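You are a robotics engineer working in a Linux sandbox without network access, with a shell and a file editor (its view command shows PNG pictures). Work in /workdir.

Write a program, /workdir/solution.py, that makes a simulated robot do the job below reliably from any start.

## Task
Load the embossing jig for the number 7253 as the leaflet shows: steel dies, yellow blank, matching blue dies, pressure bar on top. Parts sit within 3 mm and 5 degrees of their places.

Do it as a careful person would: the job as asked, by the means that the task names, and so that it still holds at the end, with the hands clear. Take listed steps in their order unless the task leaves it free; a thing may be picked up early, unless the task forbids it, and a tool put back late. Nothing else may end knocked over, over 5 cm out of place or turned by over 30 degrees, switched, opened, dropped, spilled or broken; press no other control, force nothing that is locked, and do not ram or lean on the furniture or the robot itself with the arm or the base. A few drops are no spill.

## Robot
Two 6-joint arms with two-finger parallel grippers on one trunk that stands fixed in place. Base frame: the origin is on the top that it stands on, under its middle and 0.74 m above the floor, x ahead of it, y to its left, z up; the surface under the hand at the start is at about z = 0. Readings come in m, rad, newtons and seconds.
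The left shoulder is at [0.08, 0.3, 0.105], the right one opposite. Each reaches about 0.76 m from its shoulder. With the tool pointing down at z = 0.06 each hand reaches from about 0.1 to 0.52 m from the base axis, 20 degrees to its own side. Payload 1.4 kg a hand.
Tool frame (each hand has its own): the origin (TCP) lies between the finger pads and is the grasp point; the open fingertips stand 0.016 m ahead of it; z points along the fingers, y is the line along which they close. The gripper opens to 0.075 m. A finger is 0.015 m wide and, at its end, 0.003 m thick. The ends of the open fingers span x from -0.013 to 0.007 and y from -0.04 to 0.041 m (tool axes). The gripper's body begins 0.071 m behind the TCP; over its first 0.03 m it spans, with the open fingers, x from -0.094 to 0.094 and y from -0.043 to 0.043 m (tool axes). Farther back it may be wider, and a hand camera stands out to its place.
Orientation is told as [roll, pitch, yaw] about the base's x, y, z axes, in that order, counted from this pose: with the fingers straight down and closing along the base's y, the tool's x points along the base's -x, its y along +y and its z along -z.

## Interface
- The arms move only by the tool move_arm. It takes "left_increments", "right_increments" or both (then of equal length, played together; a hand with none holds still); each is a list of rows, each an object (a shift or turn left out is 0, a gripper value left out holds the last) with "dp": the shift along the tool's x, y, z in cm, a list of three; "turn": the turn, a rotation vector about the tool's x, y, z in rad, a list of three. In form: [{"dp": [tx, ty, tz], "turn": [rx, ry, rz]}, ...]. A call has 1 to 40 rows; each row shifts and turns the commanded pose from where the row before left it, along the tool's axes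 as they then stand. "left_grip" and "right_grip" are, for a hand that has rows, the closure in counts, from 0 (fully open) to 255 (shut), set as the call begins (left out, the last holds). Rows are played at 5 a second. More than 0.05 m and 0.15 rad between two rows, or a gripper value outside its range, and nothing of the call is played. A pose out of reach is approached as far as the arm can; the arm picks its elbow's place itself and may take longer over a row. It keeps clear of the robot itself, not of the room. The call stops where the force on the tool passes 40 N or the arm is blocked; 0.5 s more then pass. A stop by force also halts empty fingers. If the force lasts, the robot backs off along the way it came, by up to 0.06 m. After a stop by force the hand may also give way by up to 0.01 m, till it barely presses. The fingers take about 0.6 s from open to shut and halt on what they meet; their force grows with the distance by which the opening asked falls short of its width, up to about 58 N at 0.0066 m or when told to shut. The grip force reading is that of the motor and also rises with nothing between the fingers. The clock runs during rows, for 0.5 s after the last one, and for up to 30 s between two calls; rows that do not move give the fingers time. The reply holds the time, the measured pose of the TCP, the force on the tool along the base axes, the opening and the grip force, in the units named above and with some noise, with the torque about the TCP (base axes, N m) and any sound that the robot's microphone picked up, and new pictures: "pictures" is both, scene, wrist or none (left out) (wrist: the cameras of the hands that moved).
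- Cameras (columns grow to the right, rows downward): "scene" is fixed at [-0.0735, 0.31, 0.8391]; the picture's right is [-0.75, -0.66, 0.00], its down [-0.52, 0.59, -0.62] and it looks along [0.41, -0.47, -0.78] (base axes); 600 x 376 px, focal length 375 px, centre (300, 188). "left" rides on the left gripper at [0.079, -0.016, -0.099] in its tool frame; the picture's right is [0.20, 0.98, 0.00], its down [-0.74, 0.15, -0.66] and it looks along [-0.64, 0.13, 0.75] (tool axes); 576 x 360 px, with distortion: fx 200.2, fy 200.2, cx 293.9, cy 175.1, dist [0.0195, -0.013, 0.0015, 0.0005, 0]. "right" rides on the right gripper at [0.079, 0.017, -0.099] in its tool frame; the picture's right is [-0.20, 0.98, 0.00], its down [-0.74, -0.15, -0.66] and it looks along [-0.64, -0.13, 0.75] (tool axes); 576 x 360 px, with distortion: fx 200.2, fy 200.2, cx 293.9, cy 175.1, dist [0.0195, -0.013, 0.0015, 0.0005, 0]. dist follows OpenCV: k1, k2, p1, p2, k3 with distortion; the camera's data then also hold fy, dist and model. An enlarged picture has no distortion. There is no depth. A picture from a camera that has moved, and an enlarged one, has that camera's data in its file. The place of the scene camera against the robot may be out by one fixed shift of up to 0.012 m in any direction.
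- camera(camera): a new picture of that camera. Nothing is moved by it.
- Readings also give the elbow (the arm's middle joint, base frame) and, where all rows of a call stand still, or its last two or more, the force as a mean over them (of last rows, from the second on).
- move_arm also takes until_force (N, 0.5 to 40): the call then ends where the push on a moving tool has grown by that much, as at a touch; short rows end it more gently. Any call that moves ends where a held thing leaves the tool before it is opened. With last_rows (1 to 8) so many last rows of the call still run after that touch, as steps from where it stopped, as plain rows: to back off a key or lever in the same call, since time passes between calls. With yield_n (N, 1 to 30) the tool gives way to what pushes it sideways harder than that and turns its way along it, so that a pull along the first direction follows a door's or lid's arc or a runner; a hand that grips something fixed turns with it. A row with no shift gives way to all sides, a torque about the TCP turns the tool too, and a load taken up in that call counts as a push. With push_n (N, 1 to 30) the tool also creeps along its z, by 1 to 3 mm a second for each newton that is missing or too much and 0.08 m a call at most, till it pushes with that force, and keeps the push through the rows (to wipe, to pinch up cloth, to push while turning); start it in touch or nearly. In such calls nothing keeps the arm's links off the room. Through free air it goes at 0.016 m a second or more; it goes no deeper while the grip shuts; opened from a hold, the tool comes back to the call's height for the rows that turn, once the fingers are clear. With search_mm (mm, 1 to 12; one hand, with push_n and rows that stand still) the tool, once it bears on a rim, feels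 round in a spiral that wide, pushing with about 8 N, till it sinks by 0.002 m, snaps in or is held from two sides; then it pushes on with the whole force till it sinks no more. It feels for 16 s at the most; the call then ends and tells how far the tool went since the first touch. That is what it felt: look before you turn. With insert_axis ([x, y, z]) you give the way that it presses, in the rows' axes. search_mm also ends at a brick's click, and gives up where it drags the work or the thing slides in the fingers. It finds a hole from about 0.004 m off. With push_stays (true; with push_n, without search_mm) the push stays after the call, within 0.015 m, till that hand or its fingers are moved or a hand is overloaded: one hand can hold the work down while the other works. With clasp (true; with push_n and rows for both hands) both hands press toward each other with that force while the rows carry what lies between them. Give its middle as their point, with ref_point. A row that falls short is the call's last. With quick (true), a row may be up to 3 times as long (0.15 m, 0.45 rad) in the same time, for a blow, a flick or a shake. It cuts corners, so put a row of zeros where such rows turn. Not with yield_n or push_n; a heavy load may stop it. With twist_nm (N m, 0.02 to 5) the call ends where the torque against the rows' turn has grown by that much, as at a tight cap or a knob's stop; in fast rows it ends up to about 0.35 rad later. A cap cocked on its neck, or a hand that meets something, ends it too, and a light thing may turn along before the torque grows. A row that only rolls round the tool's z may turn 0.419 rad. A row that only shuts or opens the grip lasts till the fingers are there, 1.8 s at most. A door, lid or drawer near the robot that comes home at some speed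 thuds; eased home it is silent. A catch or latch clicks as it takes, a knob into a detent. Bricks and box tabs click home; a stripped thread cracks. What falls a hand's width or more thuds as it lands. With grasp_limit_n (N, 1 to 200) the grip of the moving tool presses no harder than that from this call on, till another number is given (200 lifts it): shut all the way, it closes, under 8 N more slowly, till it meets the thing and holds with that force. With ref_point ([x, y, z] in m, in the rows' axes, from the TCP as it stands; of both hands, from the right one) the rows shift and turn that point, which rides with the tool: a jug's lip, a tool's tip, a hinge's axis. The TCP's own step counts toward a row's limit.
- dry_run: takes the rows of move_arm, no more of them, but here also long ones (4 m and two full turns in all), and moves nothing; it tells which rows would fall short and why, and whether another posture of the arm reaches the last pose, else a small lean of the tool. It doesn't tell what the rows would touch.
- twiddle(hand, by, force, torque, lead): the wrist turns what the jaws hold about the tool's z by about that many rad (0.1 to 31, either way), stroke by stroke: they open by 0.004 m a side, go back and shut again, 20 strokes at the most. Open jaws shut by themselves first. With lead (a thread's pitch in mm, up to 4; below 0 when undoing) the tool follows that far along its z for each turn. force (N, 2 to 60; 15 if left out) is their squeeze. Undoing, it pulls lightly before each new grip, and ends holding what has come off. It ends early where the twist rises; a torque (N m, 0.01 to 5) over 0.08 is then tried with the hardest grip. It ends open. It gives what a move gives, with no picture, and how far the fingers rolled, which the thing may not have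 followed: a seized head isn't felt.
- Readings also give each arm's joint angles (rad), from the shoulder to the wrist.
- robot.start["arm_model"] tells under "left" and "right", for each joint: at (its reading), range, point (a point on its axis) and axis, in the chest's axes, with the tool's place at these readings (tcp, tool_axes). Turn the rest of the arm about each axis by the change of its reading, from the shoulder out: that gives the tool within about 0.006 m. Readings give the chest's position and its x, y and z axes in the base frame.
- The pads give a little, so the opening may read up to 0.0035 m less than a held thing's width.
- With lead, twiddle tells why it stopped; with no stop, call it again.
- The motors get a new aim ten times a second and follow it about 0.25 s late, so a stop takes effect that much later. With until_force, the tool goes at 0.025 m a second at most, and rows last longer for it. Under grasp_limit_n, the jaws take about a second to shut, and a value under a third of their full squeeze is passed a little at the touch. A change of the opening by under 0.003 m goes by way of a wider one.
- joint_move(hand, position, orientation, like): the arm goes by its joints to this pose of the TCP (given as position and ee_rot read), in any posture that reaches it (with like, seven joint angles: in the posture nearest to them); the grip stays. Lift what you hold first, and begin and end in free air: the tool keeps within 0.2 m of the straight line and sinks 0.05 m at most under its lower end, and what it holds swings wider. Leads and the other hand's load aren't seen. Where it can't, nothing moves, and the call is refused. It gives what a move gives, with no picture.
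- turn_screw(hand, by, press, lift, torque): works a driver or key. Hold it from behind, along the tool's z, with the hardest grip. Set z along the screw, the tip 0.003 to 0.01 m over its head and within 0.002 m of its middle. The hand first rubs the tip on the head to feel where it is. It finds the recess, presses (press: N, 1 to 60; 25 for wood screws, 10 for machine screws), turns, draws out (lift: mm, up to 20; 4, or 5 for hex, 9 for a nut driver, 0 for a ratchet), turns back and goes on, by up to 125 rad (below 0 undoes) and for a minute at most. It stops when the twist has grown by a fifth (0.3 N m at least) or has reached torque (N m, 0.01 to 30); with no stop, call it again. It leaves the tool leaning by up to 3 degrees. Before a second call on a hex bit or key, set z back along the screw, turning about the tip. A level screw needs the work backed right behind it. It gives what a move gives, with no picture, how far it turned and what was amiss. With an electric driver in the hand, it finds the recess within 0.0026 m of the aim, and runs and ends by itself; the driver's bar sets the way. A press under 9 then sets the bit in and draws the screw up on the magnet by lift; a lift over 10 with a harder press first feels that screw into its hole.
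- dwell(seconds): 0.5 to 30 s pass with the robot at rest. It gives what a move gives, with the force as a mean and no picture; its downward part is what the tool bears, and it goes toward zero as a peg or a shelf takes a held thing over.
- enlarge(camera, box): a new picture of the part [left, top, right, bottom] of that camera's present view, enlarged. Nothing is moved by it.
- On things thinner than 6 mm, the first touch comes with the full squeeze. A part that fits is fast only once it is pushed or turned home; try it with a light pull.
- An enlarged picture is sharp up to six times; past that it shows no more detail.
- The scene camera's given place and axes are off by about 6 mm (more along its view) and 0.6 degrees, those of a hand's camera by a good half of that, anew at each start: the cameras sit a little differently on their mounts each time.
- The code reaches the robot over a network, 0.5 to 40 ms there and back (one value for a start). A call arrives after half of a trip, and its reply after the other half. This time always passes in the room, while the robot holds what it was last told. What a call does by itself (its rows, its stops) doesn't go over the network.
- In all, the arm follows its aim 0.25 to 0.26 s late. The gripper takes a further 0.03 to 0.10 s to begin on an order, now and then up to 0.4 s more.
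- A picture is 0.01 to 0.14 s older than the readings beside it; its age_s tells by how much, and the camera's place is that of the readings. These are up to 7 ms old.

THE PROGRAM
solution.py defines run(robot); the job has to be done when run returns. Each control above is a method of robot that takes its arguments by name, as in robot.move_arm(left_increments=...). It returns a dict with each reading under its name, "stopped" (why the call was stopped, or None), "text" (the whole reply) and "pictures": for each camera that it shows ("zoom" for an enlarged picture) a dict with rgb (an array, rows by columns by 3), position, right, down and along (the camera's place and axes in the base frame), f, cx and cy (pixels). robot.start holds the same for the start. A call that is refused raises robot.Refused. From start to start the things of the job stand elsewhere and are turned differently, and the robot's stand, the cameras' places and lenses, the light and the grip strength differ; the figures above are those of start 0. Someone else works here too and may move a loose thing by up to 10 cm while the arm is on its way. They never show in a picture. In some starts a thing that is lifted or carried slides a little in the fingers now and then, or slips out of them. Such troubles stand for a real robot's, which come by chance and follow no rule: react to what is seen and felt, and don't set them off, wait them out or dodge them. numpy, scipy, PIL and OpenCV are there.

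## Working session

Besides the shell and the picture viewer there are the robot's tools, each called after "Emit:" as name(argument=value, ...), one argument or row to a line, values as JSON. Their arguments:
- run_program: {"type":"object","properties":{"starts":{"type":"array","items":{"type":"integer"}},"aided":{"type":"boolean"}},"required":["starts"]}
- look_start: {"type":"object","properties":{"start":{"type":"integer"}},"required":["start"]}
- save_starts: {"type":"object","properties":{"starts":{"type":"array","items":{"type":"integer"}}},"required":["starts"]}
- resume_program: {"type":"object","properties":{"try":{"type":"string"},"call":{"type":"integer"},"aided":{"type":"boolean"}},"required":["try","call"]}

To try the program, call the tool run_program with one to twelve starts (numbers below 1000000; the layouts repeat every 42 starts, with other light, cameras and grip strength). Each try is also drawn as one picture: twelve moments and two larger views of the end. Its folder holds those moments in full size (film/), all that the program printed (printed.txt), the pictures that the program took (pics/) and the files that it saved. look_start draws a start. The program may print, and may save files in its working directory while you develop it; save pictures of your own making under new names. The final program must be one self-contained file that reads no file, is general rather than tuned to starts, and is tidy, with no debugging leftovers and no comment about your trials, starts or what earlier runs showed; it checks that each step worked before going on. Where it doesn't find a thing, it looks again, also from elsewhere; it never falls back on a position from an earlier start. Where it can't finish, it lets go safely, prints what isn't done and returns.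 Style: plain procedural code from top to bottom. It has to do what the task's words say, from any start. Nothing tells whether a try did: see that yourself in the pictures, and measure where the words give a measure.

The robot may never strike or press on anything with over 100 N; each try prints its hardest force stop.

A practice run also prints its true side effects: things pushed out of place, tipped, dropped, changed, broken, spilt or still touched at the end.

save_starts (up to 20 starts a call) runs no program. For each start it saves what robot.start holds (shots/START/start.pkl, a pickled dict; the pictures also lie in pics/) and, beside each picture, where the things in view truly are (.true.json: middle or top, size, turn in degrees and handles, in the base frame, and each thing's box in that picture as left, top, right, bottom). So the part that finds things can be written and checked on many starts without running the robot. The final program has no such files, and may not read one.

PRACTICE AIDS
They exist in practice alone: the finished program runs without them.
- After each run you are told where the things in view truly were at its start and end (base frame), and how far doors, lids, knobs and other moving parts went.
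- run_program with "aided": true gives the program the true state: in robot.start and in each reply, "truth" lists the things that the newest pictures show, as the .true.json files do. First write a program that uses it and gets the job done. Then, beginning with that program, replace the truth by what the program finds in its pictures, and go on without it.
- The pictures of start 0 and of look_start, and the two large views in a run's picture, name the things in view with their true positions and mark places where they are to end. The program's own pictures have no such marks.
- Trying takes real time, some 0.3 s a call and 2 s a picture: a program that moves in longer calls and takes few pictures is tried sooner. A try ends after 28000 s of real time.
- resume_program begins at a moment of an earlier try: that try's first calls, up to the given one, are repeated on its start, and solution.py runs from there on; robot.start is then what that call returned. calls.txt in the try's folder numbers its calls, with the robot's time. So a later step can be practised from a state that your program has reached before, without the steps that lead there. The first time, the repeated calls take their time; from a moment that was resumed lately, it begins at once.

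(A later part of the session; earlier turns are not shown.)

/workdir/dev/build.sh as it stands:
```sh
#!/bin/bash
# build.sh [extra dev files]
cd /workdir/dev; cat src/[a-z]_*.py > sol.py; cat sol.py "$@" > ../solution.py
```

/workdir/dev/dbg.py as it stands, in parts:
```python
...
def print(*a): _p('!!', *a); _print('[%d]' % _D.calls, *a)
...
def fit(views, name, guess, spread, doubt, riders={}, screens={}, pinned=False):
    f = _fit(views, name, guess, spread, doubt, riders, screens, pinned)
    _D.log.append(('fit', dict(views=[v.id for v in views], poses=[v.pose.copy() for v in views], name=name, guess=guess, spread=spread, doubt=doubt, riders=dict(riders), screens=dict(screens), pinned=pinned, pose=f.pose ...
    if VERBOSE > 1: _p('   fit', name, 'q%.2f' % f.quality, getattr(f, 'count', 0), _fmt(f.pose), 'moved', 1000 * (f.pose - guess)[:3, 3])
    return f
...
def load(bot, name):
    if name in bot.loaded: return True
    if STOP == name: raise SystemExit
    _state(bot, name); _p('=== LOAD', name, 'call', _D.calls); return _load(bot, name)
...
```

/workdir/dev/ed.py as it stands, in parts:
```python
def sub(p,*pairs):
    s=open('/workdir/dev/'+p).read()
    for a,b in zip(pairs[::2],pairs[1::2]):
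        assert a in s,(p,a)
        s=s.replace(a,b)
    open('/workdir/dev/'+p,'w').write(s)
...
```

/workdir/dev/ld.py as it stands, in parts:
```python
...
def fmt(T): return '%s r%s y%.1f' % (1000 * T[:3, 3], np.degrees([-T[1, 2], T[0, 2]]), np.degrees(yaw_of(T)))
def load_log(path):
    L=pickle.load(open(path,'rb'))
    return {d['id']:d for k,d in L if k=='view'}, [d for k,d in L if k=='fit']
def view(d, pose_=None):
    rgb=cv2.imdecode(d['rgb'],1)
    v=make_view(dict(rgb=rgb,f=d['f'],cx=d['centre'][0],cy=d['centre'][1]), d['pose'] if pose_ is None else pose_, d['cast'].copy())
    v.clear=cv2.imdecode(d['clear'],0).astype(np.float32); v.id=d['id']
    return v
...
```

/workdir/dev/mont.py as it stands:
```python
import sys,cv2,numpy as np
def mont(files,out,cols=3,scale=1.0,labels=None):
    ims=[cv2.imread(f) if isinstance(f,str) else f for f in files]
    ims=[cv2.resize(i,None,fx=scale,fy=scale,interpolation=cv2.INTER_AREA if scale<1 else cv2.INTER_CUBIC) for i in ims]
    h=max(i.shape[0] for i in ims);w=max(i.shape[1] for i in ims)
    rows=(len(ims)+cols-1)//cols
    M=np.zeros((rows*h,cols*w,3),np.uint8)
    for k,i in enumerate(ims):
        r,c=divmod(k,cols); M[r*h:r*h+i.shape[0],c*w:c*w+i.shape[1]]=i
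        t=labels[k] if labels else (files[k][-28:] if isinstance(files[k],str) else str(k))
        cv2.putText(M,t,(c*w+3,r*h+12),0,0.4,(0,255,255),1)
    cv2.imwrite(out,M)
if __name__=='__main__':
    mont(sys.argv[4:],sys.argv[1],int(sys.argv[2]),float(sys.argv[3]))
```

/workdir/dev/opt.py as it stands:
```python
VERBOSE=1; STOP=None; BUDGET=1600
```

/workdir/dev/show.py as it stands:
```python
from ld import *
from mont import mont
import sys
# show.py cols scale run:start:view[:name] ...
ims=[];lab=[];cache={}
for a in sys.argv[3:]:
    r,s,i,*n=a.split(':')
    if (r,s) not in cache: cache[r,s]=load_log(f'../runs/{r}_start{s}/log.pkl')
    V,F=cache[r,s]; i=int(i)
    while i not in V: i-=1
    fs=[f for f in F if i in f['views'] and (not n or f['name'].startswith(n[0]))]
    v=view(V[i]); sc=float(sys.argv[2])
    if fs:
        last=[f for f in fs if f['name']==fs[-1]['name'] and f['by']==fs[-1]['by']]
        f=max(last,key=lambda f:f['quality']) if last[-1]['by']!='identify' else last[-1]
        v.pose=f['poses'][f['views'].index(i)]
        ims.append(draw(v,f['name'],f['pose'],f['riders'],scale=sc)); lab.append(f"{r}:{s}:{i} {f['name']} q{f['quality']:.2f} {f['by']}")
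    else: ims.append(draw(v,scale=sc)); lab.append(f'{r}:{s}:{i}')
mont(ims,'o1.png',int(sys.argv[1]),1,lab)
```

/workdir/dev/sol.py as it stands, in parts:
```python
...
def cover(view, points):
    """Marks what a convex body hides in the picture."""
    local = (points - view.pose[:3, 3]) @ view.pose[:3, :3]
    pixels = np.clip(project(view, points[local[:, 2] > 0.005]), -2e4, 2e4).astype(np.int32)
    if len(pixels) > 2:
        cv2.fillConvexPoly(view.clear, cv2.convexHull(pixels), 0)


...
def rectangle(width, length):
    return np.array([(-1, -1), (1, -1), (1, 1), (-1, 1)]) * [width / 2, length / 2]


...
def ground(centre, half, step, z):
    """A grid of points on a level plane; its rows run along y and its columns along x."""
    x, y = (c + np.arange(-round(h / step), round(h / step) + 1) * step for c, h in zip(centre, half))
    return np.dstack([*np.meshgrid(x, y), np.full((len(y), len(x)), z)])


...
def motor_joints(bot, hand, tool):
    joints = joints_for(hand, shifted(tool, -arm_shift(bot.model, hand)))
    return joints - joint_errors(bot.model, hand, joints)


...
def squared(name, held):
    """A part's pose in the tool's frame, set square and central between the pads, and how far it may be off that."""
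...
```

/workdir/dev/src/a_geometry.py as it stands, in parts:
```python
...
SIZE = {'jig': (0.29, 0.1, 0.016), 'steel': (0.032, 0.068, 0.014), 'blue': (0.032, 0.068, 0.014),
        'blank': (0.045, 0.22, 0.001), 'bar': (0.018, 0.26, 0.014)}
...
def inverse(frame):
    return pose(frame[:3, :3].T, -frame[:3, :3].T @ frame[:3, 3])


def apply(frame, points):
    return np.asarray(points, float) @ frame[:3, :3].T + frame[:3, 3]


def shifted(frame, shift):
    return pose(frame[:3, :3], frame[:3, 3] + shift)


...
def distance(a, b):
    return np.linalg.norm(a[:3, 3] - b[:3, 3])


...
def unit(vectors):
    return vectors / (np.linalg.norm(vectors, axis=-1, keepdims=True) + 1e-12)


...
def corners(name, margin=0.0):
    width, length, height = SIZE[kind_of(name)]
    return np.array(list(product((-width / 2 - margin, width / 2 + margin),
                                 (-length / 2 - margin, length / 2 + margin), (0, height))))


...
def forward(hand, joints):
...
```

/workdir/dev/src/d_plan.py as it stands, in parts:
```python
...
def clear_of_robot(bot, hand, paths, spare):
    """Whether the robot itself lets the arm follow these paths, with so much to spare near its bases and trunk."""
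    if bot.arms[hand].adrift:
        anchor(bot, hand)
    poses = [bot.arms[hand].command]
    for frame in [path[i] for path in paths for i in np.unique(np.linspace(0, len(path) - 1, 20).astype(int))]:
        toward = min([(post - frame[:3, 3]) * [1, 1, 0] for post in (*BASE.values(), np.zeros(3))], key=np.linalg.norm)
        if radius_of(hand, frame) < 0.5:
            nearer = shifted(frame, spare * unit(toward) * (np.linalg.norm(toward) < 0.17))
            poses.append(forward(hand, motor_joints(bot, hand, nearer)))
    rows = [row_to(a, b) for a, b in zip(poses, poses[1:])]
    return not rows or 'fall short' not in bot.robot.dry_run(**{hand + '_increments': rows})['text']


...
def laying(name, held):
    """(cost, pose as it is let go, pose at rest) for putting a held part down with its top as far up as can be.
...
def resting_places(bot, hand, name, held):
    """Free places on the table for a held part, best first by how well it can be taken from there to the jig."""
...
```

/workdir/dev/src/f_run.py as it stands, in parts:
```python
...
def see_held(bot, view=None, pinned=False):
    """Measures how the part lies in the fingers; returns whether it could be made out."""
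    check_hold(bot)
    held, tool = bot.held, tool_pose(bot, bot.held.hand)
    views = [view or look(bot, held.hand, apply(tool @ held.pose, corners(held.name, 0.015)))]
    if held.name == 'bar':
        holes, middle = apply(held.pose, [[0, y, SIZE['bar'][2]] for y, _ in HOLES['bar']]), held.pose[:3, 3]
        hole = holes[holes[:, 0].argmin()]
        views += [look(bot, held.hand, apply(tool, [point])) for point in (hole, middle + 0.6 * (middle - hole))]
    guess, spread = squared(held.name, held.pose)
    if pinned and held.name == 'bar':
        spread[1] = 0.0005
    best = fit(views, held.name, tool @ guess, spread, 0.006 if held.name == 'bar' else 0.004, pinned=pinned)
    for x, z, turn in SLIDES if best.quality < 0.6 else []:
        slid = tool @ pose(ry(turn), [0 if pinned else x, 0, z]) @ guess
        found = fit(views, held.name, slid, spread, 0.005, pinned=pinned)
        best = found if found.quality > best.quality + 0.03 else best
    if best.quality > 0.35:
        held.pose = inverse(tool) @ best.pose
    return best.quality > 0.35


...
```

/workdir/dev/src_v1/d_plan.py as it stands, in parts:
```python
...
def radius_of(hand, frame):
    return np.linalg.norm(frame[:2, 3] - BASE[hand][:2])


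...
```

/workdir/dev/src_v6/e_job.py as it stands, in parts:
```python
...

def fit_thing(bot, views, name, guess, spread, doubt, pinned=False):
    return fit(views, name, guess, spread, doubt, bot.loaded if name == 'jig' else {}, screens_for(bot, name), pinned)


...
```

```bash
cd /workdir/dev; cp -r src src_v7; cat > z31.py <<'EOF'
from ld import *
import sys
# replay the held-blank fits with the stripe masked
def hide(v, jig, m):
    cover(v, apply(jig, np.c_[rectangle(0.2+2*m, 0.006+2*m) + [0, -0.045], np.full(4, 0.016)]))
    v.maps['yellow'] *= v.clear
for run in sys.argv[1:]:
    V,F=load_log(f'../runs/{run}/log.pkl')
    held={0:None,0.001:None,0.002:None}; jig=None; seen=set()
    print(run)
    for f in F:
        if f['name']=='jig' and f['quality']>0.45: jig=f['pose']
        if f['name']!='blank' or f['by']!='see_held' or f['views'][0] in seen: continue
        i=f['views'][0]; seen.add(i); d=V[i]
        tool=f['poses'][0]@inverse(d['pose'])@d['tool']
        out=''
        for m in held:
            v=view(d,f['poses'][0])
            if held[m] is None: held[m]=inverse(tool)@f['guess']
            if m: hide(v,jig,m)
            g,s=squared('blank',held[m])
            r=fit([v],'blank',tool@g,s,0.004,pinned=f['pinned'])
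            if r.quality>0.35: held[m]=inverse(tool)@r.pose
            out+=' | %s z%.0f q%.2f'%(1000*held[m][:3,3], 1000*apply(tool@held[m],corners('blank'))[:,2].min(), r.quality)
        t=d['truth']; t=t.get('things') if isinstance(t,dict) else t
        t=[x for x in t or [] if x['name']=='plate blank']
        print(i,out,'true z',t and '%.0f'%(1000*t[0]['foot_top_z'][0]))
        if len(seen)>int(24): break
EOF
./build.sh dbg.py opt.py; python z31.py 032_start30
```

```text
032_start30
342  | [-52.1   0.4  15.2] z43 q0.99 | [-52.1   0.4  15.2] z43 q0.99 | [-52.1   0.4  15.2] z43 q0.99 true z 46
344  | [-50.6   0.5  12.7] z81 q0.80 | [-51.8   0.4  14.8] z81 q0.92 | [-51.8   0.4  14.8] z81 q0.92 true z 79
349  | [-48.6   0.8   9.1] z81 q0.65 | [-52.    0.4  15.1] z77 q0.97 | [-52.    0.4  15.1] z77 q0.97 true z 76
356  | [-47.6   1.    6.7] z72 q0.83 | [-52.4   0.4  15.1] z60 q0.97 | [-52.4   0.4  15.1] z60 q0.96 true z 58
361  | [-47.8   0.9   7.3] z80 q0.74 | [-52.    0.4  15. ] z69 q0.95 | [-52.1   0.4  15.2] z69 q0.94 true z 67
368  | [-46.5   1.2   4.2] z70 q0.78 | [-52.6   0.5  14.1] z54 q0.95 | [-52.6   0.5  14.1] z54 q0.94 true z 52
372  | [-47.3   1.1   5.1] z77 q0.84 | [-52.5   0.5  14.3] z63 q0.98 | [-52.5   0.5  14.3] z63 q0.98 true z 61
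377  | [-45.8   1.5   1. ] z71 q0.78 | [-52.7   0.6  12.9] z52 q0.96 | [-52.7   0.6  13. ] z52 q0.96 true z 51
383  | [-45.7   1.7  -2.5] z79 q0.75 | [-52.7   0.6  12.6] z58 q0.96 | [-52.7   0.6  12.7] z58 q0.96 true z 56
389  | [-43.3   1.8  -4.4] z67 q0.79 | [-52.8   0.9   9.1] z39 q0.97 | [-52.8   0.9   9.2] z39 q0.96 true z 37
392  | [-46.3  -0.2  -3.2] z74 q0.57 | [-52.9   0.9   8.8] z52 q0.95 | [-52.9   0.9   8.9] z52 q0.95 true z 49
396  | [-44.3   0.5  -7.7] z70 q0.46 | [-52.7   1.    8.5] z42 q0.95 | [-52.7   1.    8.5] z42 q0.95 true z 40
401  | [-46.1   0.1  -6.9] z76 q0.61 | [-52.8   0.9   8.3] z52 q1.00 | [-52.8   0.9   8.3] z52 q1.00 true z 50
408  | [-44.3   0.4 -10.4] z68 q0.70 | [-52.9   1.3   5.4] z36 q0.99 | [-52.9   1.3   5.5] z36 q0.99 true z 34
413  | [-45.2   0.2 -10.8] z76 q0.68 | [-52.9   1.1   4.8] z45 q1.00 | [-52.9   1.1   4.8] z45 q1.00 true z 43
418  | [-44.9   0.4 -13.5] z73 q0.63 | [-52.7   1.    4.9] z41 q1.00 | [-52.7   1.    4.9] z41 q1.00 true z 39
422  | [-45.2   0.3 -14.5] z80 q0.59 | [-52.7   0.9   4.3] z48 q0.99 | [-52.7   0.9   4.4] z48 q0.98 true z 46
429  | [-44.7   0.1 -14.4] z71 q0.71 | [-52.7   1.3   2.9] z35 q0.99 | [-52.7   1.3   2.9] z35 q0.98 true z 33
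433  | [-44.7   0.1 -14.4] z78 q0.14 | [-52.5   1.2   2.2] z45 q1.00 | [-52.5   1.2   2.2] z45 q1.00 true z 43
436  | [-44.7  -0.1 -13.4] z69 q0.80 | [-52.6   1.3   1.5] z37 q0.98 | [-52.6   1.3   1.5] z37 q0.97 true z 34
440  | [-44.8   0.4 -14.7] z70 q0.69 | [-52.5   1.1   1.5] z36 q0.99 | [-52.5   1.1   1.5] z36 q0.99 true z 34
450  | [-44.8   0.4 -14.7] z58 q0.32 | [-54.1   0.5   1.5] z32 q0.63 | [-54.    0.5   1.4] z32 q0.68 true z 33
455  | [-44.8   0.4 -14.7] z60 q0.13 | [-53.3  -1.5   4.7] z35 q0.83 | [-53.4  -1.2   3.6] z35 q0.52 true z 34
465  | [-44.8   0.4 -14.7] z57 q0.33 | [-53.   -1.    6.3] z34 q0.79 | [-53.1  -1.2   5.8] z34 q0.76 true z 34
470  | [-44.8   0.4 -14.7] z58 q0.28 | [-52.9  -0.8   7.4] z35 q0.75 | [-53.   -0.9   6.9] z35 q0.75 true z 34
```

```bash
cd /workdir/dev; python - <<'EOF'
from ed import *
sub('src/e_job.py', '''def fit_thing(bot, views, name, guess, spread, doubt, pinned=False):
''', '''def hide_stripe(bot, views, name):
    """Keeps the jig's yellow stripe from being taken for a piece of the blank."""
    for view in views if name == 'blank' and 'jig' in bot.things else []:
        cover(view, apply(bot.things['jig'], ground((0, -0.045), (0.1, 0.005), 0.005, SIZE['jig'][2]).reshape(-1, 3)))
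        view.maps['yellow'] *= view.clear


def fit_thing(bot, views, name, guess, spread, doubt, pinned=False):
    hide_stripe(bot, views, name)
''')
sub('src/f_run.py', '''    guess, spread = squared(held.name, held.pose)
    if pinned''', '''    hide_stripe(bot, views, held.name)
    guess, spread = squared(held.name, held.pose)
    if pinned''')
EOF
grep -n "LOAD blue 5" -A75 ../runs/032_start25/dbg.txt | cut -c1-250; grep -n "LOAD steel 7" -A25 ../runs/032_start30/dbg.txt | cut -c1-250
```

```text
138:[543  617] === LOAD blue 5 call 543
139-[546  622] dry right hand would fall short: row 19, 20 (row 19: the arm would meet the robot's body; short by 0.018 m and 0.0 rad; no clear posture reaches the last pose from here)
140-[547  622] dry right hand would fall short: row 19, 20 (row 19: the arm would meet the robot's body; short by 0.021 m and 0.0 rad; no clear posture reaches the last pose from here)
141-[548  622] dry right hand would fall short: row 19 (row 19: the arm would meet the robot's body; short by 0.019 m and 0.0 rad; no clear posture reaches the last pose from here)
142-[549  623] dry right hand would fall short: row 19, 20 (row 19: the arm would meet the robot's body; short by 0.018 m and 0.0 rad; no clear posture reaches the last pose from here)
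143-[550  623] dry right hand would fall short: row 19, 20 (row 19: the arm would meet the robot's body; short by 0.013 m and 0.0 rad; no clear posture reaches the last pose from here)
144-[551  623] dry right hand would fall short: row 19, 20 (row 19: the arm would meet the robot's body; short by 0.021 m and 0.0 rad; no clear posture reaches the last pose from here)
145-[552  624] dry right hand would fall short: row 19, 20 (row 19: the arm would meet the robot's body; short by 0.008 m and 0.0 rad; no clear posture reaches the last pose from here)
146-[553  624] dry right hand would fall short: row 18, 19 (row 18: the arm would meet the robot's body; short by 0.009 m and 0.0 rad; no clear posture reaches the last pose from here)
147-[554  624] dry right hand would fall short: row 18, 19, 20 (row 18: the arm would meet the robot's body; short by 0.005 m and 0.0 rad; no clear posture reaches the last pose from here)
148-[555  624] dry right hand would fall short: row 19, 20 (row 19: the arm would meet the robot's body; short by 0.016 m and 0.0 rad; no clear posture reaches the last pose from here)
149-[556  624] dry right hand would fall short: row 20 (row 20: the arm would meet the robot's body; short by 0.028 m and 0.0 rad; no clear posture reaches the last pose from here; it does with the tool turned by [-0.03
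150-[557  625] dry right hand would fall short: row 19, 20 (row 19: the arm would meet the robot's body; short by 0.015 m and 0.0 rad; no clear posture reaches the last pose from here)
151-[558  625] dry right hand would fall short: row 20 (row 20: the arm would meet the robot's body; short by 0.025 m and 0.0 rad; no clear posture reaches the last pose from here; it does with the tool turned by [-0.03
152-[559  625] dry right hand would fall short: row 20 (row 20: the arm would meet the robot's body; short by 0.038 m and 0.0 rad; no clear posture reaches the last pose from here)
153-[560  625] dry right hand would fall short: row 19, 20 (row 19: the arm would meet the robot's body; short by 0.014 m and 0.0 rad; no clear posture reaches the last pose from here)
154-[561  626] dry right hand would fall short: row 19, 20 (row 19: the arm would meet the robot's body; short by 0.012 m and 0.0 rad; no clear posture reaches the last pose from here)
155-[562  626] dry right hand would fall short: row 18, 19 (row 18: the arm would meet the robot's body; short by 0.004 m and 0.0 rad; no clear posture reaches the last pose from here)
156-[563  626] dry right hand would fall short: row 19, 20 (row 19: the arm would meet the robot's body; short by 0.014 m and 0.0 rad; no clear posture reaches the last pose from here)
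157-[564  627] dry right hand would fall short: row 20 (row 20: the arm would meet the robot's body; short by 0.038 m and 0.0 rad; no clear posture reaches the last pose from here)
158-[565  627] dry right hand would fall short: row 19, 20 (row 19: the arm would meet the robot's body; short by 0.021 m and 0.0 rad; no clear posture reaches the last pose from here)
159-[566  627] dry right hand would fall short: row 19, 20 (row 19: the arm would meet the robot's body; short by 0.022 m and 0.0 rad; no clear posture reaches the last pose from here)
160-[567  627] dry right hand would fall short: row 19, 20 (row 19: the arm would meet the robot's body; short by 0.014 m and 0.0 rad; no clear posture reaches the last pose from here)
161-[568  627] dry right hand would fall short: row 19, 20 (row 19: the arm would meet the robot's body; short by 0.007 m and 0.0 rad; no clear posture reaches the last pose from here)
162-[569  628] dry right hand would fall short: row 19, 20 (row 19: the arm would meet the robot's body; short by 0.01 m and 0.0 rad; no clear posture reaches the last pose from here)
163-[570  628] dry right hand would fall short: row 19, 20 (row 19: the arm would meet the robot's body; short by 0.01 m and 0.0 rad; no clear posture reaches the last pose from here)
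164-[571  628] dry right hand would fall short: row 19, 20 (row 19: the arm would meet the robot's body; short by 0.009 m and 0.0 rad; no clear posture reaches the last pose from here)
165-[572  628] dry right hand would fall short: row 19, 20 (row 19: the arm would meet the robot's body; short by 0.01 m and 0.0 rad; no clear posture reaches the last pose from here)
166-[573  628] dry right hand would fall short: row 19, 20 (row 19: the arm would meet the robot's body; short by 0.012 m and 0.0 rad; no clear posture reaches the last pose from here)
167-[574  628] dry right hand would fall short: row 19 (row 19: the arm would meet the robot's body; short by 0.012 m and 0.0 rad; no clear posture reaches the last pose from here)
168-[575  629] dry right hand would fall short: row 19, 20 (row 19: the arm would meet the robot's body; short by 0.011 m and 0.0 rad; no clear posture reaches the last pose from here)
169-[576  629] dry right hand would fall short: row 19, 20 (row 19: the arm would meet the robot's body; short by 0.004 m and 0.0 rad; no clear posture reaches the last pose from here)
170-[577  629] dry right hand would fall short: row 19, 20 (row 19: the arm would meet the robot's body; short by 0.013 m and 0.0 rad; no clear posture reaches the last pose from here)
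171-[578  629] dry right hand would fall short: row 20 (row 20: the arm would meet the robot's body; short by 0.084 m and 0.0 rad; no clear posture reaches the last pose from here)
172-[579  629] dry right hand would fall short: row 19 (row 19: the arm would meet the robot's body; short by 0.02 m and 0.0 rad; no clear posture reaches the last pose from here)
173-[580  629] dry right hand would fall short: row 19, 20 (row 19: the arm would meet the robot's body; short by 0.018 m and 0.0 rad; no clear posture reaches the last pose from here)
174-[581  630] dry right hand would fall short: row 19, 20 (row 19: the arm would meet the robot's body; short by 0.009 m and 0.0 rad; no clear posture reaches the last pose from here)
175-[582  630] dry right hand would fall short: row 20 (row 20: the arm would meet the robot's body; short by 0.008 m and 0.0 rad; no clear posture reaches the last pose from here; it does with the tool turned by [-0.17
176-[583  630] dry right hand would fall short: row 19, 20 (row 19: the arm would meet the robot's body; short by 0.008 m and 0.0 rad; no clear posture reaches the last pose from here)
177-[584  630] dry right hand would fall short: row 20 (row 20: the arm would meet the robot's body; short by 0.007 m and 0.0 rad; no clear posture reaches the last pose from here; it does with the tool turned by [-0.03
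178-[585  630] dry right hand would fall short: row 20 (row 20: the arm would meet the robot's body; short by 0.039 m and 0.0 rad; no clear posture reaches the last pose from here)
179-[586  631] dry right hand would fall short: row 19, 20 (row 19: the arm would meet the robot's body; short by 0.006 m and 0.0 rad; no clear posture reaches the last pose from here)
180-[587  631] dry right hand would fall short: row 19, 20 (row 19: the arm would meet the robot's body; short by 0.003 m and 0.0 rad; no clear posture reaches the last pose from here)
181-[588  631] dry right hand would fall short: row 19 (row 19: the arm would meet the robot's body; short by 0.02 m and 0.0 rad; no clear posture reaches the last pose from here)
182-[589  631] dry right hand would fall short: row 19, 20 (row 19: the arm would meet the robot's body; short by 0.006 m and 0.0 rad; no clear posture reaches the last pose from here)
183-[590  631] dry right hand would fall short: row 20 (row 20: the arm would meet the robot's body; short by 0.036 m and 0.0 rad; no clear posture reaches the last pose from here)
184-[591  631] dry right hand would fall short: row 19, 20 (row 19: the arm would meet the robot's body; short by 0.014 m and 0.0 rad; no clear posture reaches the last pose from here)
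185-[592  632] dry right hand would fall short: row 19, 20 (row 19: the arm would meet the robot's body; short by 0.015 m and 0.0 rad; no clear posture reaches the last pose from here)
186-[593  632] dry right hand would fall short: row 20 (row 20: the arm would meet the robot's body; short by 0.042 m and 0.0 rad; no clear posture reaches the last pose from here)
187-[594  632] dry right hand would fall short: row 19, 20 (row 19: the arm would meet the robot's body; short by 0.004 m and 0.0 rad; no clear posture reaches the last pose from here)
188-[595  632] dry right hand would fall short: row 20 (row 20: the arm would meet the robot's body; short by 0.039 m and 0.0 rad; no clear posture reaches the last pose from here)
189-[596  632] dry right hand would fall short: row 19, 20 (row 19: the arm would meet the robot's body; short by 0.005 m and 0.0 rad; no clear posture reaches the last pose from here)
190-[597  632] dry right hand would fall short: row 20 (row 20: the arm would meet the robot's body; short by 0.041 m and 0.0 rad; no clear posture reaches the last pose from here; it does with the tool turned by [-0.20
191-[598  633] dry right hand would fall short: row 20 (row 20: the arm would meet the robot's body; short by 0.039 m and 0.0 rad; no clear posture reaches the last pose from here; it does with the tool turned by [-0.03
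192-[599  633] dry right hand would fall short: row 19, 20 (row 19: the arm would meet the robot's body; short by 0.004 m and 0.0 rad; no clear posture reaches the last pose from here)
193-[600  633] GRASP blue 5 right cost 11.1 span 32 z-axis [-27.7  28.  -91.9] at [ 137.2 -356.2    0. ] r[-0.  0.] y7.0
194-[601  636] MOVE None ["right hand out of reach, approached as far as the arm can: row 18 (row 18: the arm would meet the robot's body; short by 0.009 m and 0.0 rad)"]
195-[602  637]  sight [ 142.  -343.5    0.8] r[-0.  0.] y7.8 TRUE[144 -342 z0 y8 t0] tool [ 6.1  1.3 60.7] q0.89
196-[603  637]  anchor right  [-11.    3.6   0.2] [-0.5 -0.7  0.9  0.3 -0.2  0.8] lower
197-[604  638] MOVE None ["right hand out of reach, approached as far as the arm can: row 2 (row 2: the arm would meet the robot's body; short by 0.006 m and 0.0 rad)"]
198-[605  638]  anchor right  [-2.   6.7 -2.3] [ 1.1 -0.6  0.7 -0.2  0.2 -0.9] lower
199-[606  639] MOVE None ["right hand out of reach, approached as far as the arm can: row 1 (row 1: the arm would meet the robot's body; short by 0.007 m and 0.0 rad)"]
200-[607  640]  anchor right  [-1.8  6.2 -6. ] [ 1.  -0.3  1.1 -0.9  0.2 -0.8] lower
201-[608  640] MOVE None ["right hand out of reach, approached as far as the arm can: row 1 (row 1: the arm would meet the robot's body; short by 0.008 m and 0.0 rad)"]
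202-[609  641]  anchor right  [-1.2  5.6 -7.5] [ 0.9 -0.   1.1 -1.2  0.2 -0.7] lower
203-[610  641] MOVE None ["right hand out of reach, approached as far as the arm can: row 1 (row 1: the arm would meet the robot's body; short by 0.01 m and 0.0 rad)"]
204-[611  642]  anchor right  [ -1.5   5.4 -11.1] [ 0.9  0.3  1.3 -1.8  0.2 -0.7] lower
205-[612  642] MOVE None ["right hand out of reach, approached as far as the arm can: row 1 (row 1: the arm would meet the robot's body; short by 0.008 m and 0.017 rad)"]
206-[613  643]  sight [ 142.9 -342.9    0.6] r[-0.  0.] y8.0 TRUE[144 -342 z0 y8 t0] tool [ 0.4 13.  53.7] q0.79
207-[614  644]  anchor right  [ -1.4   5.6 -15.3] [ 0.9  0.7  1.8 -2.6  0.2 -0.7] lower
208-[615  644] MOVE None ["right hand out of reach, approached as far as the arm can: row 1 (row 1: the arm would meet the robot's body; short by 0.008 m and 0.017 rad)"]
209-[616  644]  anchor right  [-0.3  6.2 -5.9] [ 1.3 -0.   0.7 -0.8  0.3 -0.8] lower
210-[617  645] MOVE None ["right hand out of reach, approached as far as the arm can: row 1 (row 1: the arm would meet the robot's body; short by 0.01 m and 0.017 rad)"]
211-[618  645]  anchor right  [ -0.5   6.1 -10.4] [ 1.2  0.3  1.2 -1.7  0.3 -0.8] lower
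212-[619  646] MOVE None ["right hand out of reach, approached as far as the arm can: row 1 (row 1: the arm would meet the robot's body; short by 0.007 m and 0.0 rad)"]
213-[620  646]  anchor right  [ -0.7   6.2 -14.3] [ 1.2  0.7  1.6 -2.4  0.2 -0.8] lower
17:[ 76  115] === LOAD steel 7 call 76
18-[ 78  120] GRASP steel 7 left cost 0.0 span 32 z-axis [   0.    0. -100.] at [328.   74.8   0. ] r[-0. -0.] y-61.1
19-[ 80  125]  sight [325.3  73.2  -0.4] r[-0. -0.] y-61.0 TRUE[329 73 z0 y-61 t0] tool [-0.1  1.3 62.1] q1.00
20-[ 87  129]  sight [323.8  71.8  -0.5] r[ 0. -0.] y-61.3 TRUE[329 73 z0 y-61 t0] tool [-0.4  0.1 37.2] q1.00
21-[ 92  132]  sight [323.7  71.7  -0.3] r[ 0. -0.] y-61.3 TRUE[329 73 z0 y-61 t0] tool [-0.7 -2.4 18.5] q0.99
22-[ 95  135]  held [-2.8  0.2 18.6] n [  -1.    0. -100.] True w31.4
23-[ 97  141]  anchor left  [-0.2 -3.  12. ] [-0.3 -0.9 -0.   0.2 -0.2 -0.1] travel
24-[ 99  144]  held [-3.1  0.3 18.9] n [  -1.    0. -100.] True w31.4
25-[108  152]  aside
26-[111  157] GRASP steel 7 right cost 1.0 span 32 z-axis [  0.   34.2 -94. ] at [318.7  60.6   0. ] r[-0. -0.] y-120.0
27-[114  162]  sight [327.7  62.7   0.3] r[-0. -0.] y-119.7 TRUE[323 61 z0 y-120 t0] tool [ 3.4 -8.2 61.5] q0.95
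28-[120  166]  sight [327.3  62.5   0.4] r[-0. -0.] y-119.7 TRUE[323 61 z0 y-120 t0] tool [-0.7 -0.3 38.5] q0.96
29-[125  168]  sight [327.2  62.6   0.7] r[-0. -0.] y-119.5 TRUE[323 61 z0 y-120 t0] tool [ 0.7 -0.8 19.4] q0.88
30-[128  172]  held [-5.8 -0.  18. ] n [ 37.  -0. -93.] True w31.3
31-[128  172] !! The right arm has no clear way.
32-[130  176]  held [-5.5 -0.  17.7] n [ 36.   0. -93.] True w31.3
33-[130  176] !! The right arm has no clear way.
34-[132  179]  held [-5.8 -0.  18. ] n [ 37.  -0. -93.] True w31.3
35-[132  179] !! The right arm has no clear way.
36-[133  180]  held [-6.  -0.1 18.2] n [ 37.  -0. -93.] True w31.3
37-[135  183]  anchor right  [-1.3 -2.   8.7] [ 0.3 -1.2  0.4 -0.  -0.8 -0.1] travel
38-[137  186]  held [-5.9 -0.  18.1] n [ 37.  -0. -93.] True w31.3
39-[145  194]  aside
40-[146  195] GRASP steel 7 right cost 0.2 span 32 z-axis [  0.   17.4 -98.5] at [320.3  58.5   0. ] r[-0. -0.] y-119.7
41-[148  197]  sight [319.3  58.8   0.3] r[-0. -0.] y-119.7 TRUE[315 57 z0 y-120 t0] tool [-0.8  2.5 61.8] q1.00
42-[154  200]  sight [317.6  60.7   0.6] r[-0. -0.] y-119.4 TRUE[315 57 z0 y-120 t0] tool [-0.7  1.6 39.1] q0.97
```

```bash
cd /workdir/dev; sed -n 214,300p ../runs/032_start25/dbg.txt | grep -v "anchor\|MOVE None" | cut -c1-210 | head -50; sed -n 1,16p ../runs/032_start25/dbg.txt; python show.py 2 1 032:25:602 032:25:613
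```

```text
[626  649]  sight [ 142.9 -343.2    0.7] r[-0.  0.] y7.8 TRUE[144 -342 z0 y8 t0] tool [ 1.7 17.3 22.7] q0.67
[629  653]  held [-34.6   0.2  18.5] n [ 37.  -0. -93.] True w31.4
[630  658] dry right hand would fall short: row 1 (row 1: the arm would meet the robot's body; short by 0.016 m and 0.0 rad; another posture of the arm reaches the last pose)
[631  658] dry right hand would fall short: row 1 (row 1: the arm would meet the robot's body; short by 0.016 m and 0.0 rad; another posture of the arm reaches the last pose)
[632  658] dry right hand would fall short: row 1 (row 1: the arm would meet the robot's body; short by 0.016 m and 0.0 rad; another posture of the arm reaches the last pose)
[633  659] dry right hand would fall short: row 1 (row 1: the arm would meet the robot's body; short by 0.016 m and 0.0 rad; another posture of the arm reaches the last pose)
[634  659] dry right hand would fall short: row 1 (row 1: the arm would meet the robot's body; short by 0.016 m and 0.0 rad; another posture of the arm reaches the last pose)
[635  659] dry right hand would fall short: row 1 (row 1: the arm would meet the robot's body; short by 0.016 m and 0.0 rad; another posture of the arm reaches the last pose)
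[635  659] !! There is no free place for the blue 5.
[636  660] !! The right arm has not got to its goal.
[637  661]  held [-34.8   0.2  18.5] n [ 37.  -0. -93.] True w31.4
[639  666] dry right hand would fall short: row 1 (row 1: the arm would meet the robot's body; short by 0.012 m and 0.0 rad; another posture of the arm reaches the last pose)
[640  666] dry right hand would fall short: row 1 (row 1: the arm would meet the robot's body; short by 0.012 m and 0.0 rad; another posture of the arm reaches the last pose)
[641  666] dry right hand would fall short: row 1 (row 1: the arm would meet the robot's body; short by 0.012 m and 0.0 rad; another posture of the arm reaches the last pose)
[642  667] dry right hand would fall short: row 1 (row 1: the arm would meet the robot's body; short by 0.012 m and 0.0 rad; another posture of the arm reaches the last pose)
[643  667] dry right hand would fall short: row 1 (row 1: the arm would meet the robot's body; short by 0.012 m and 0.0 rad; another posture of the arm reaches the last pose)
[644  667] dry right hand would fall short: row 1 (row 1: the arm would meet the robot's body; short by 0.012 m and 0.0 rad; another posture of the arm reaches the last pose)
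[644  667] !! There is no free place for the blue 5.
[645  668] !! The right arm has not got to its goal.
[646  669]  held [-34.9   0.2  18.6] n [ 37.  -0. -93.] True w31.4
[648  673] dry right hand would fall short: row 1 (row 1: the arm would meet the robot's body; short by 0.012 m and 0.0 rad; another posture of the arm reaches the last pose)
[649  674] dry right hand would fall short: row 1 (row 1: the arm would meet the robot's body; short by 0.012 m and 0.0 rad; another posture of the arm reaches the last pose)
[650  674] dry right hand would fall short: row 1 (row 1: the arm would meet the robot's body; short by 0.012 m and 0.0 rad; another posture of the arm reaches the last pose)
[651  674] dry right hand would fall short: row 1 (row 1: the arm would meet the robot's body; short by 0.012 m and 0.0 rad; another posture of the arm reaches the last pose)
[652  674] dry right hand would fall short: row 1 (row 1: the arm would meet the robot's body; short by 0.012 m and 0.0 rad; another posture of the arm reaches the last pose)
[653  675] dry right hand would fall short: row 1 (row 1: the arm would meet the robot's body; short by 0.012 m and 0.0 rad; another posture of the arm reaches the last pose)
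[653  675] !! There is no free place for the blue 5.
[654  675] !! The right arm has not got to its goal.
[655  676]  held [-34.8   0.2  18.5] n [ 37.  -0. -93.] True w31.3
[657  682] dry right hand would fall short: row 1 (row 1: the arm would meet the robot's body; short by 0.012 m and 0.0 rad; another posture of the arm reaches the last pose)
[658  682] dry right hand would fall short: row 1 (row 1: the arm would meet the robot's body; short by 0.012 m and 0.0 rad; another posture of the arm reaches the last pose)
[659  682] dry right hand would fall short: row 1 (row 1: the arm would meet the robot's body; short by 0.012 m and 0.0 rad; another posture of the arm reaches the last pose)
[660  682] dry right hand would fall short: row 1 (row 1: the arm would meet the robot's body; short by 0.012 m and 0.0 rad; another posture of the arm reaches the last pose)
[661  683] dry right hand would fall short: row 1 (row 1: the arm would meet the robot's body; short by 0.012 m and 0.0 rad; another posture of the arm reaches the last pose)
[662  683] dry right hand would fall short: row 1 (row 1: the arm would meet the robot's body; short by 0.012 m and 0.0 rad; another posture of the arm reaches the last pose)
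[662  683] !! There is no free place for the blue 5.
[664  685]  held [-34.9   0.2  18.5] n [ 38.  -0. -93.] True w31.3
[666  691] dry right hand would fall short: row 1 (row 1: the arm would meet the robot's body; short by 0.012 m and 0.0 rad; another posture of the arm reaches the last pose)
[667  691] dry right hand would fall short: row 1 (row 1: the arm would meet the robot's body; short by 0.012 m and 0.0 rad; another posture of the arm reaches the last pose)
[668  692] dry right hand would fall short: row 1 (row 1: the arm would meet the robot's body; short by 0.012 m and 0.0 rad; another posture of the arm reaches the last pose)
[669  692] dry right hand would fall short: row 1 (row 1: the arm would meet the robot's body; short by 0.012 m and 0.0 rad; another posture of the arm reaches the last pose)
[670  692] dry right hand would fall short: row 1 (row 1: the arm would meet the robot's body; short by 0.012 m and 0.0 rad; another posture of the arm reaches the last pose)
[671  692] dry right hand would fall short: row 1 (row 1: the arm would meet the robot's body; short by 0.012 m and 0.0 rad; another posture of the arm reaches the last pose)
[671  692] !! There is no free place for the blue 5.
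[673  695]  held [-34.9   0.1  18.7] n [ 37.  -0. -93.] True w31.3
[675  700] dry right hand would fall short: row 1 (row 1: the arm would meet the robot's body; short by 0.011 m and 0.0 rad; another posture of the arm reaches the last pose)
[676  700] dry right hand would fall short: row 1 (row 1: the arm would meet the robot's body; short by 0.011 m and 0.0 rad; another posture of the arm reaches the last pose)
[677  700] dry right hand would fall short: row 1 (row 1: the arm would meet the robot's body; short by 0.011 m and 0.0 rad; another posture of the arm reaches the last pose)
[678  700] dry right hand would fall short: row 1 (row 1: the arm would meet the robot's body; short by 0.011 m and 0.0 rad; another posture of the arm reaches the last pose)
[679  700] dry right hand would fall short: row 1 (row 1: the arm would meet the robot's body; short by 0.011 m and 0.0 rad; another posture of the arm reaches the last pose)
[  3    5] mount left [  80.5  -16.7 -100.6]
[  7   11] mount right [  83.7   13.1 -103.4]
[ 24   37] calib left [-0.1 -0.2  0.6 -0.4  2.4  0.   0.8 -0.2] [ 0.4 -6.7 -0.2] [347.6 -31.2   6. ] r[-0.1  0.3] y-89.5
[ 38   62] calib right [-0.   0.   0.6 -2.6  0.8  1.4  0.7 -0.2] [-8.1 -2.1  1.8] [346.3 -31.7   6.2] r[-0.2 -0.3] y-90.0
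[ 77  121]   thing bar [ 512.8 -227.     0. ] r[-0.  0.] y164.1
[ 77  121]   thing jig [346.3 -31.7   6.2] r[-0.2 -0.3] y-90.0
[ 77  121]   thing steel 7 [457.7 284.8   0. ] r[-0. -0.] y-105.9
[ 77  121]   thing steel 5 [192.6 286.4   0. ] r[-0. -0.] y10.7
[ 77  121]   thing steel 2 [430.3  87.7   0. ] r[0. 0.] y-165.5
[ 77  121]   thing blue 2 [168.5 -71.7   0. ] r[-0.  0.] y-115.1
[ 77  121]   thing steel 3 [178.2  56.7   0. ] r[-0. -0.] y175.8
[ 77  121]   thing blank [515.3  68.   18. ] r[-0.  0.] y3.0
[ 77  121]   thing blue 7 [ 221.7 -253.2    0. ] r[-0. -0.] y139.3
[ 77  121]   thing blue 3 [ 332.9 -368.1    0. ] r[-0. -0.] y37.4
[ 77  121]   thing blue 5 [ 137.2 -356.2    0. ] r[-0.  0.] y7.0
[ 77  121] survey found 11
```

Emit:
look_start(
  start=25,
)

```text
time_s: 0.0
left_position: [0.3966, 0.2958, 0.1286]
left_ee_rot: [-0.007, 0.007, 0.002]
left_contact_force: [-0.1, 0.4, 0.4]
left_ft_torque: [0.0, 0.0, 0.0]
left_gripper_width: 0.0747
left_grip_force: 0.1
left_joint angles: [0.009, 0.435, 0.0, 1.279, 1.433, 1.564, 0.009]
left_elbow: [0.1922, 0.299, 0.3416]
right_position: [0.3958, -0.2956, 0.1248]
right_ee_rot: [0.007, 0.021, -0.001]
right_contact_force: [0.5, -0.4, 0.4]
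right_ft_torque: [0.03, -0.02, 0.01]
right_gripper_width: 0.075
right_grip_force: 0.2
right_joint angles: [0.009, 0.443, 0.0, 1.286, 1.433, 1.562, 0.01]
right_elbow: [0.1909, -0.2981, 0.3453]
chest position: [0.0002, -0.0, 0.1049]
chest axes: [[1.0, 0.0, 0.0], [0.0, 1.0, 0.0], [0.0, 0.0, 1.0]]
pictures: runs/033_start25/pics/000_scene.png, runs/033_start25/pics/000_right.png, runs/033_start25/pics/000_left.png
```

View /workdir/runs/033_start25/pics/000_scene.png

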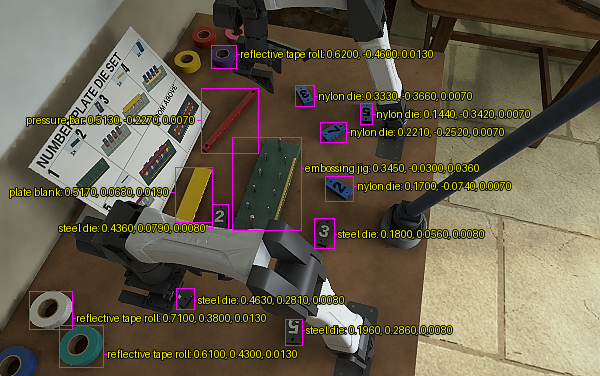

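View /workdir/dev/o1.png

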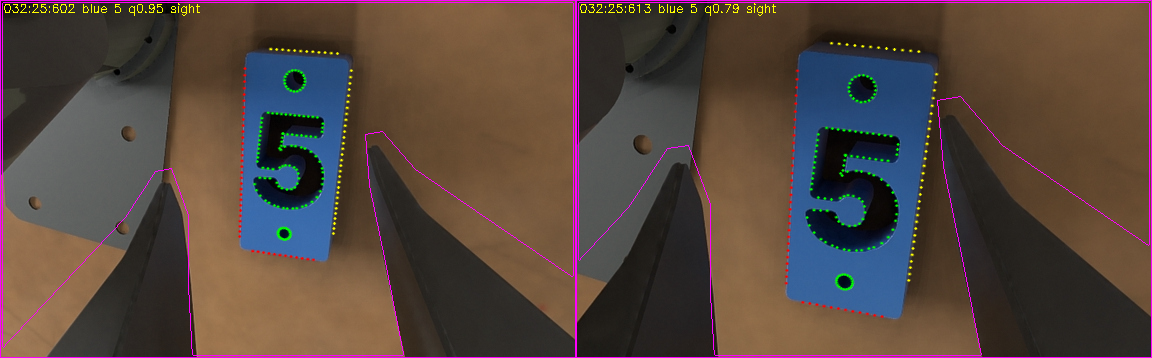

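```bash
cd /workdir/dev; sed -n 134,400p ../runs/032_start30/dbg.txt | grep -v "anchor\|MOVE None\|both z" | cut -c1-250 | head -40
```

```text
[558  652] !! The blank does not find its way over the pins.
[560  656]  held [-46.2   0.2  16.9] n [-45.   6. -89.] True w42.8
[580  706] !! The jig does not stand where it was seen.
[585  720]  held [-69.7   0.7  17.2] n [-46.   5. -89.] True w42.8
[588  730] !! The jig does not stand where it was seen.
[592  740]  held [-77.7  -0.4  26.5] n [-47.   5. -88.] True w42.5
[592  740] !! There is no free place for the blank.
[593  742]  held [-84.   -0.5  28.1] n [-49.   5. -87.] True w42.5
[593  743] !! There is no free place for the blank.
[594  744]  held [-84.8  -0.4  28. ] n [-50.   6. -86.] True w42.5
[594  745] !! There is no free place for the blank.
[595  746]  held [-85.3  -0.4  27.3] n [-56.   5. -82.] True w42.5
[595  747] !! There is no free place for the blank.
[596  748]  held [-85.5  -0.3  26.2] n [-59.   4. -80.] True w42.5
[596  749] !! There is no free place for the blank.
[597  750]  held [-85.7  -0.3  26.1] n [-60.   4. -80.] True w42.5
[597  751] !! There is no free place for the blank.
[598  752]  held [-79.9   0.   20.5] n [-61.   6. -79.] True w42.5
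[598  752] !! There is no free place for the blank.
[599  754]  held [-74.3   0.   17.2] n [-61.   4. -79.] True w42.5
[599  754] !! There is no free place for the blank.
[600  756]  held [-69.2   0.1  13.5] n [-61.   4. -79.] True w42.5
[600  756] !! There is no free place for the blank.
[601  757]  held [-74.4  -0.2  16.9] n [-62.   3. -78.] True w42.5
[601  758] !! There is no free place for the blank.
[602  759]  held [-79.   -0.3  21.2] n [-62.   3. -78.] True w42.5
[602  760] !! There is no free place for the blank.
[603  761]  held [-85.6  -0.2  25.9] n [-61.   7. -79.] True w42.5
[603  762] !! There is no free place for the blank.
[604  763]  held [-85.3  -0.2  26.4] n [-60.   6. -80.] True w42.5
[604  763] !! There is no free place for the blank.
[605  765]  held [-80.    0.1  22.4] n [-61.   4. -79.] True w42.5
[605  765] !! There is no free place for the blank.
[606  767]  held [-66.5   0.6  10.8] n [-62.   7. -78.] True w42.5
[606  767] !! There is no free place for the blank.
[606  768] !! There is no free place for the blank.
[626  800] !! Not done: blank, blue 7, blue 2, blue 5, blue 3, bar.
[626  800] end
```

```bash
cd /workdir/dev; python - <<'EOF'
from ed import *
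sub('src/d_plan.py', '''        if radius_of(hand, frame) < 0.5:
            nearer = shifted(frame, spare * unit(toward) * (np.linalg.norm(toward) < 0.17))
            poses.append(forward(hand, motor_joints(bot, hand, nearer)))
''', '''        inward = min(spare, 0.2 * distance(frame, paths[0][0]) - 0.004) * (np.linalg.norm(toward) < 0.17)
        if radius_of(hand, frame) < 0.5:
            poses.append(forward(hand, motor_joints(bot, hand, shifted(frame, inward * unit(toward)))))
''')
EOF
./build.sh dbg.py opt.py; cat z25.py; cat > z32.py <<'EOF'
from ld import *
import time
d,_=pickle.load(open('../runs/032_start30/state_blank.pkl','rb')); bot=SimpleNamespace(**d)
V,F=load_log('../runs/032_start30/log.pkl')
for i in (560,585,592,595,599):
    f=[f for f in F if f['name']=='blank' and i-1<=f['views'][0]<=i]; f=max(f,key=lambda f:f['quality']); dd=V[f['views'][0]]
    tool=f['poses'][0]@inverse(dd['pose'])@dd['tool']; held=inverse(tool)@f['pose']
    bot.things['blank']=f['pose']
    t=time.time(); P=resting_places(bot,'left','blank',held)
    print(i,'q%.2f'%f['quality'],fmt(tool),fmt(f['pose']),len(P),laying('blank',held)[0],time.time()-t, [x for x in (dd['truth'].get('things') if isinstance(dd['truth'],dict) else dd['truth']) if x['name']=='plate blank'][0]['centre'])
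EOF
python z32.py; python show.py 2 1 032:30:560 032:30:585 032:30:592 032:30:599
```

```text
from ld import *
import sys
d,c=pickle.load(open(sys.argv[1],'rb')); bot=SimpleNamespace(**d); name=sys.argv[2]
for frame in (bot.things[name], lying(0.144,-0.342,0,np.radians(8))):
  heights=obstacles(bot,[name],0.004); O=[]
  print(fmt(frame))
  for hand,g in product(HANDS,grasps(kind_of(name),3)):
    c=pick_cost(bot,hand,name,frame,g,heights)
    if c is not None: O.append((c,hand,g))
  O.sort(key=lambda o:o[0])
  for c,hand,g in O[:8]:
    T=frame@g.tool; print('%.1f'%c,hand,'own %.1f span %.0f wide %.0f'%(g.cost,1000*g.span,1000*g.wide),'z',100*g.tool[:3,2],'gap %.0f'%(1000*base_gap('right',hand_points(hand,T,g.wide))),np.degrees(joints_for(hand,T)))
560 q0.52 [201.4 -69.1 118.9] r[23.3 -2. ] y85.0 [ 197.3 -118.   122.4] r[2.8 3.2] y-6.1 0 0.0 0.6321020126342773 [0.195, -0.126, 0.121]
585 q0.55 [203.6 -46.8 106.8] r[25.1 -3.4] y84.6 [ 197.4 -116.6  122.2] r[1.4 3.8] y-7.0 0 0.0 0.6134531497955322 [0.195, -0.104, 0.112]
592 q0.60 [207.5 -55.2 113.1] r[25.3 -2.4] y84.5 [ 199.3 -136.1  123.9] r[1.9 2.9] y-6.9 0 0.0 0.6097850799560547 [0.2, -0.113, 0.114]
595 q0.62 [207.5 -55.2 113.1] r[25.3 -2.4] y84.5 [ 198.6 -143.3  126.5] r[8.2 2. ] y-6.9 0 0.0 0.5991673469543457 [0.2, -0.113, 0.114]
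599 q0.71 [207.5 -55.2 113.1] r[25.3 -2.4] y84.5 [ 199.8 -135.5  130.2] r[11.8  2. ] y-6.9 0 0.0 0.5959413051605225 [0.2, -0.113, 0.114]
```

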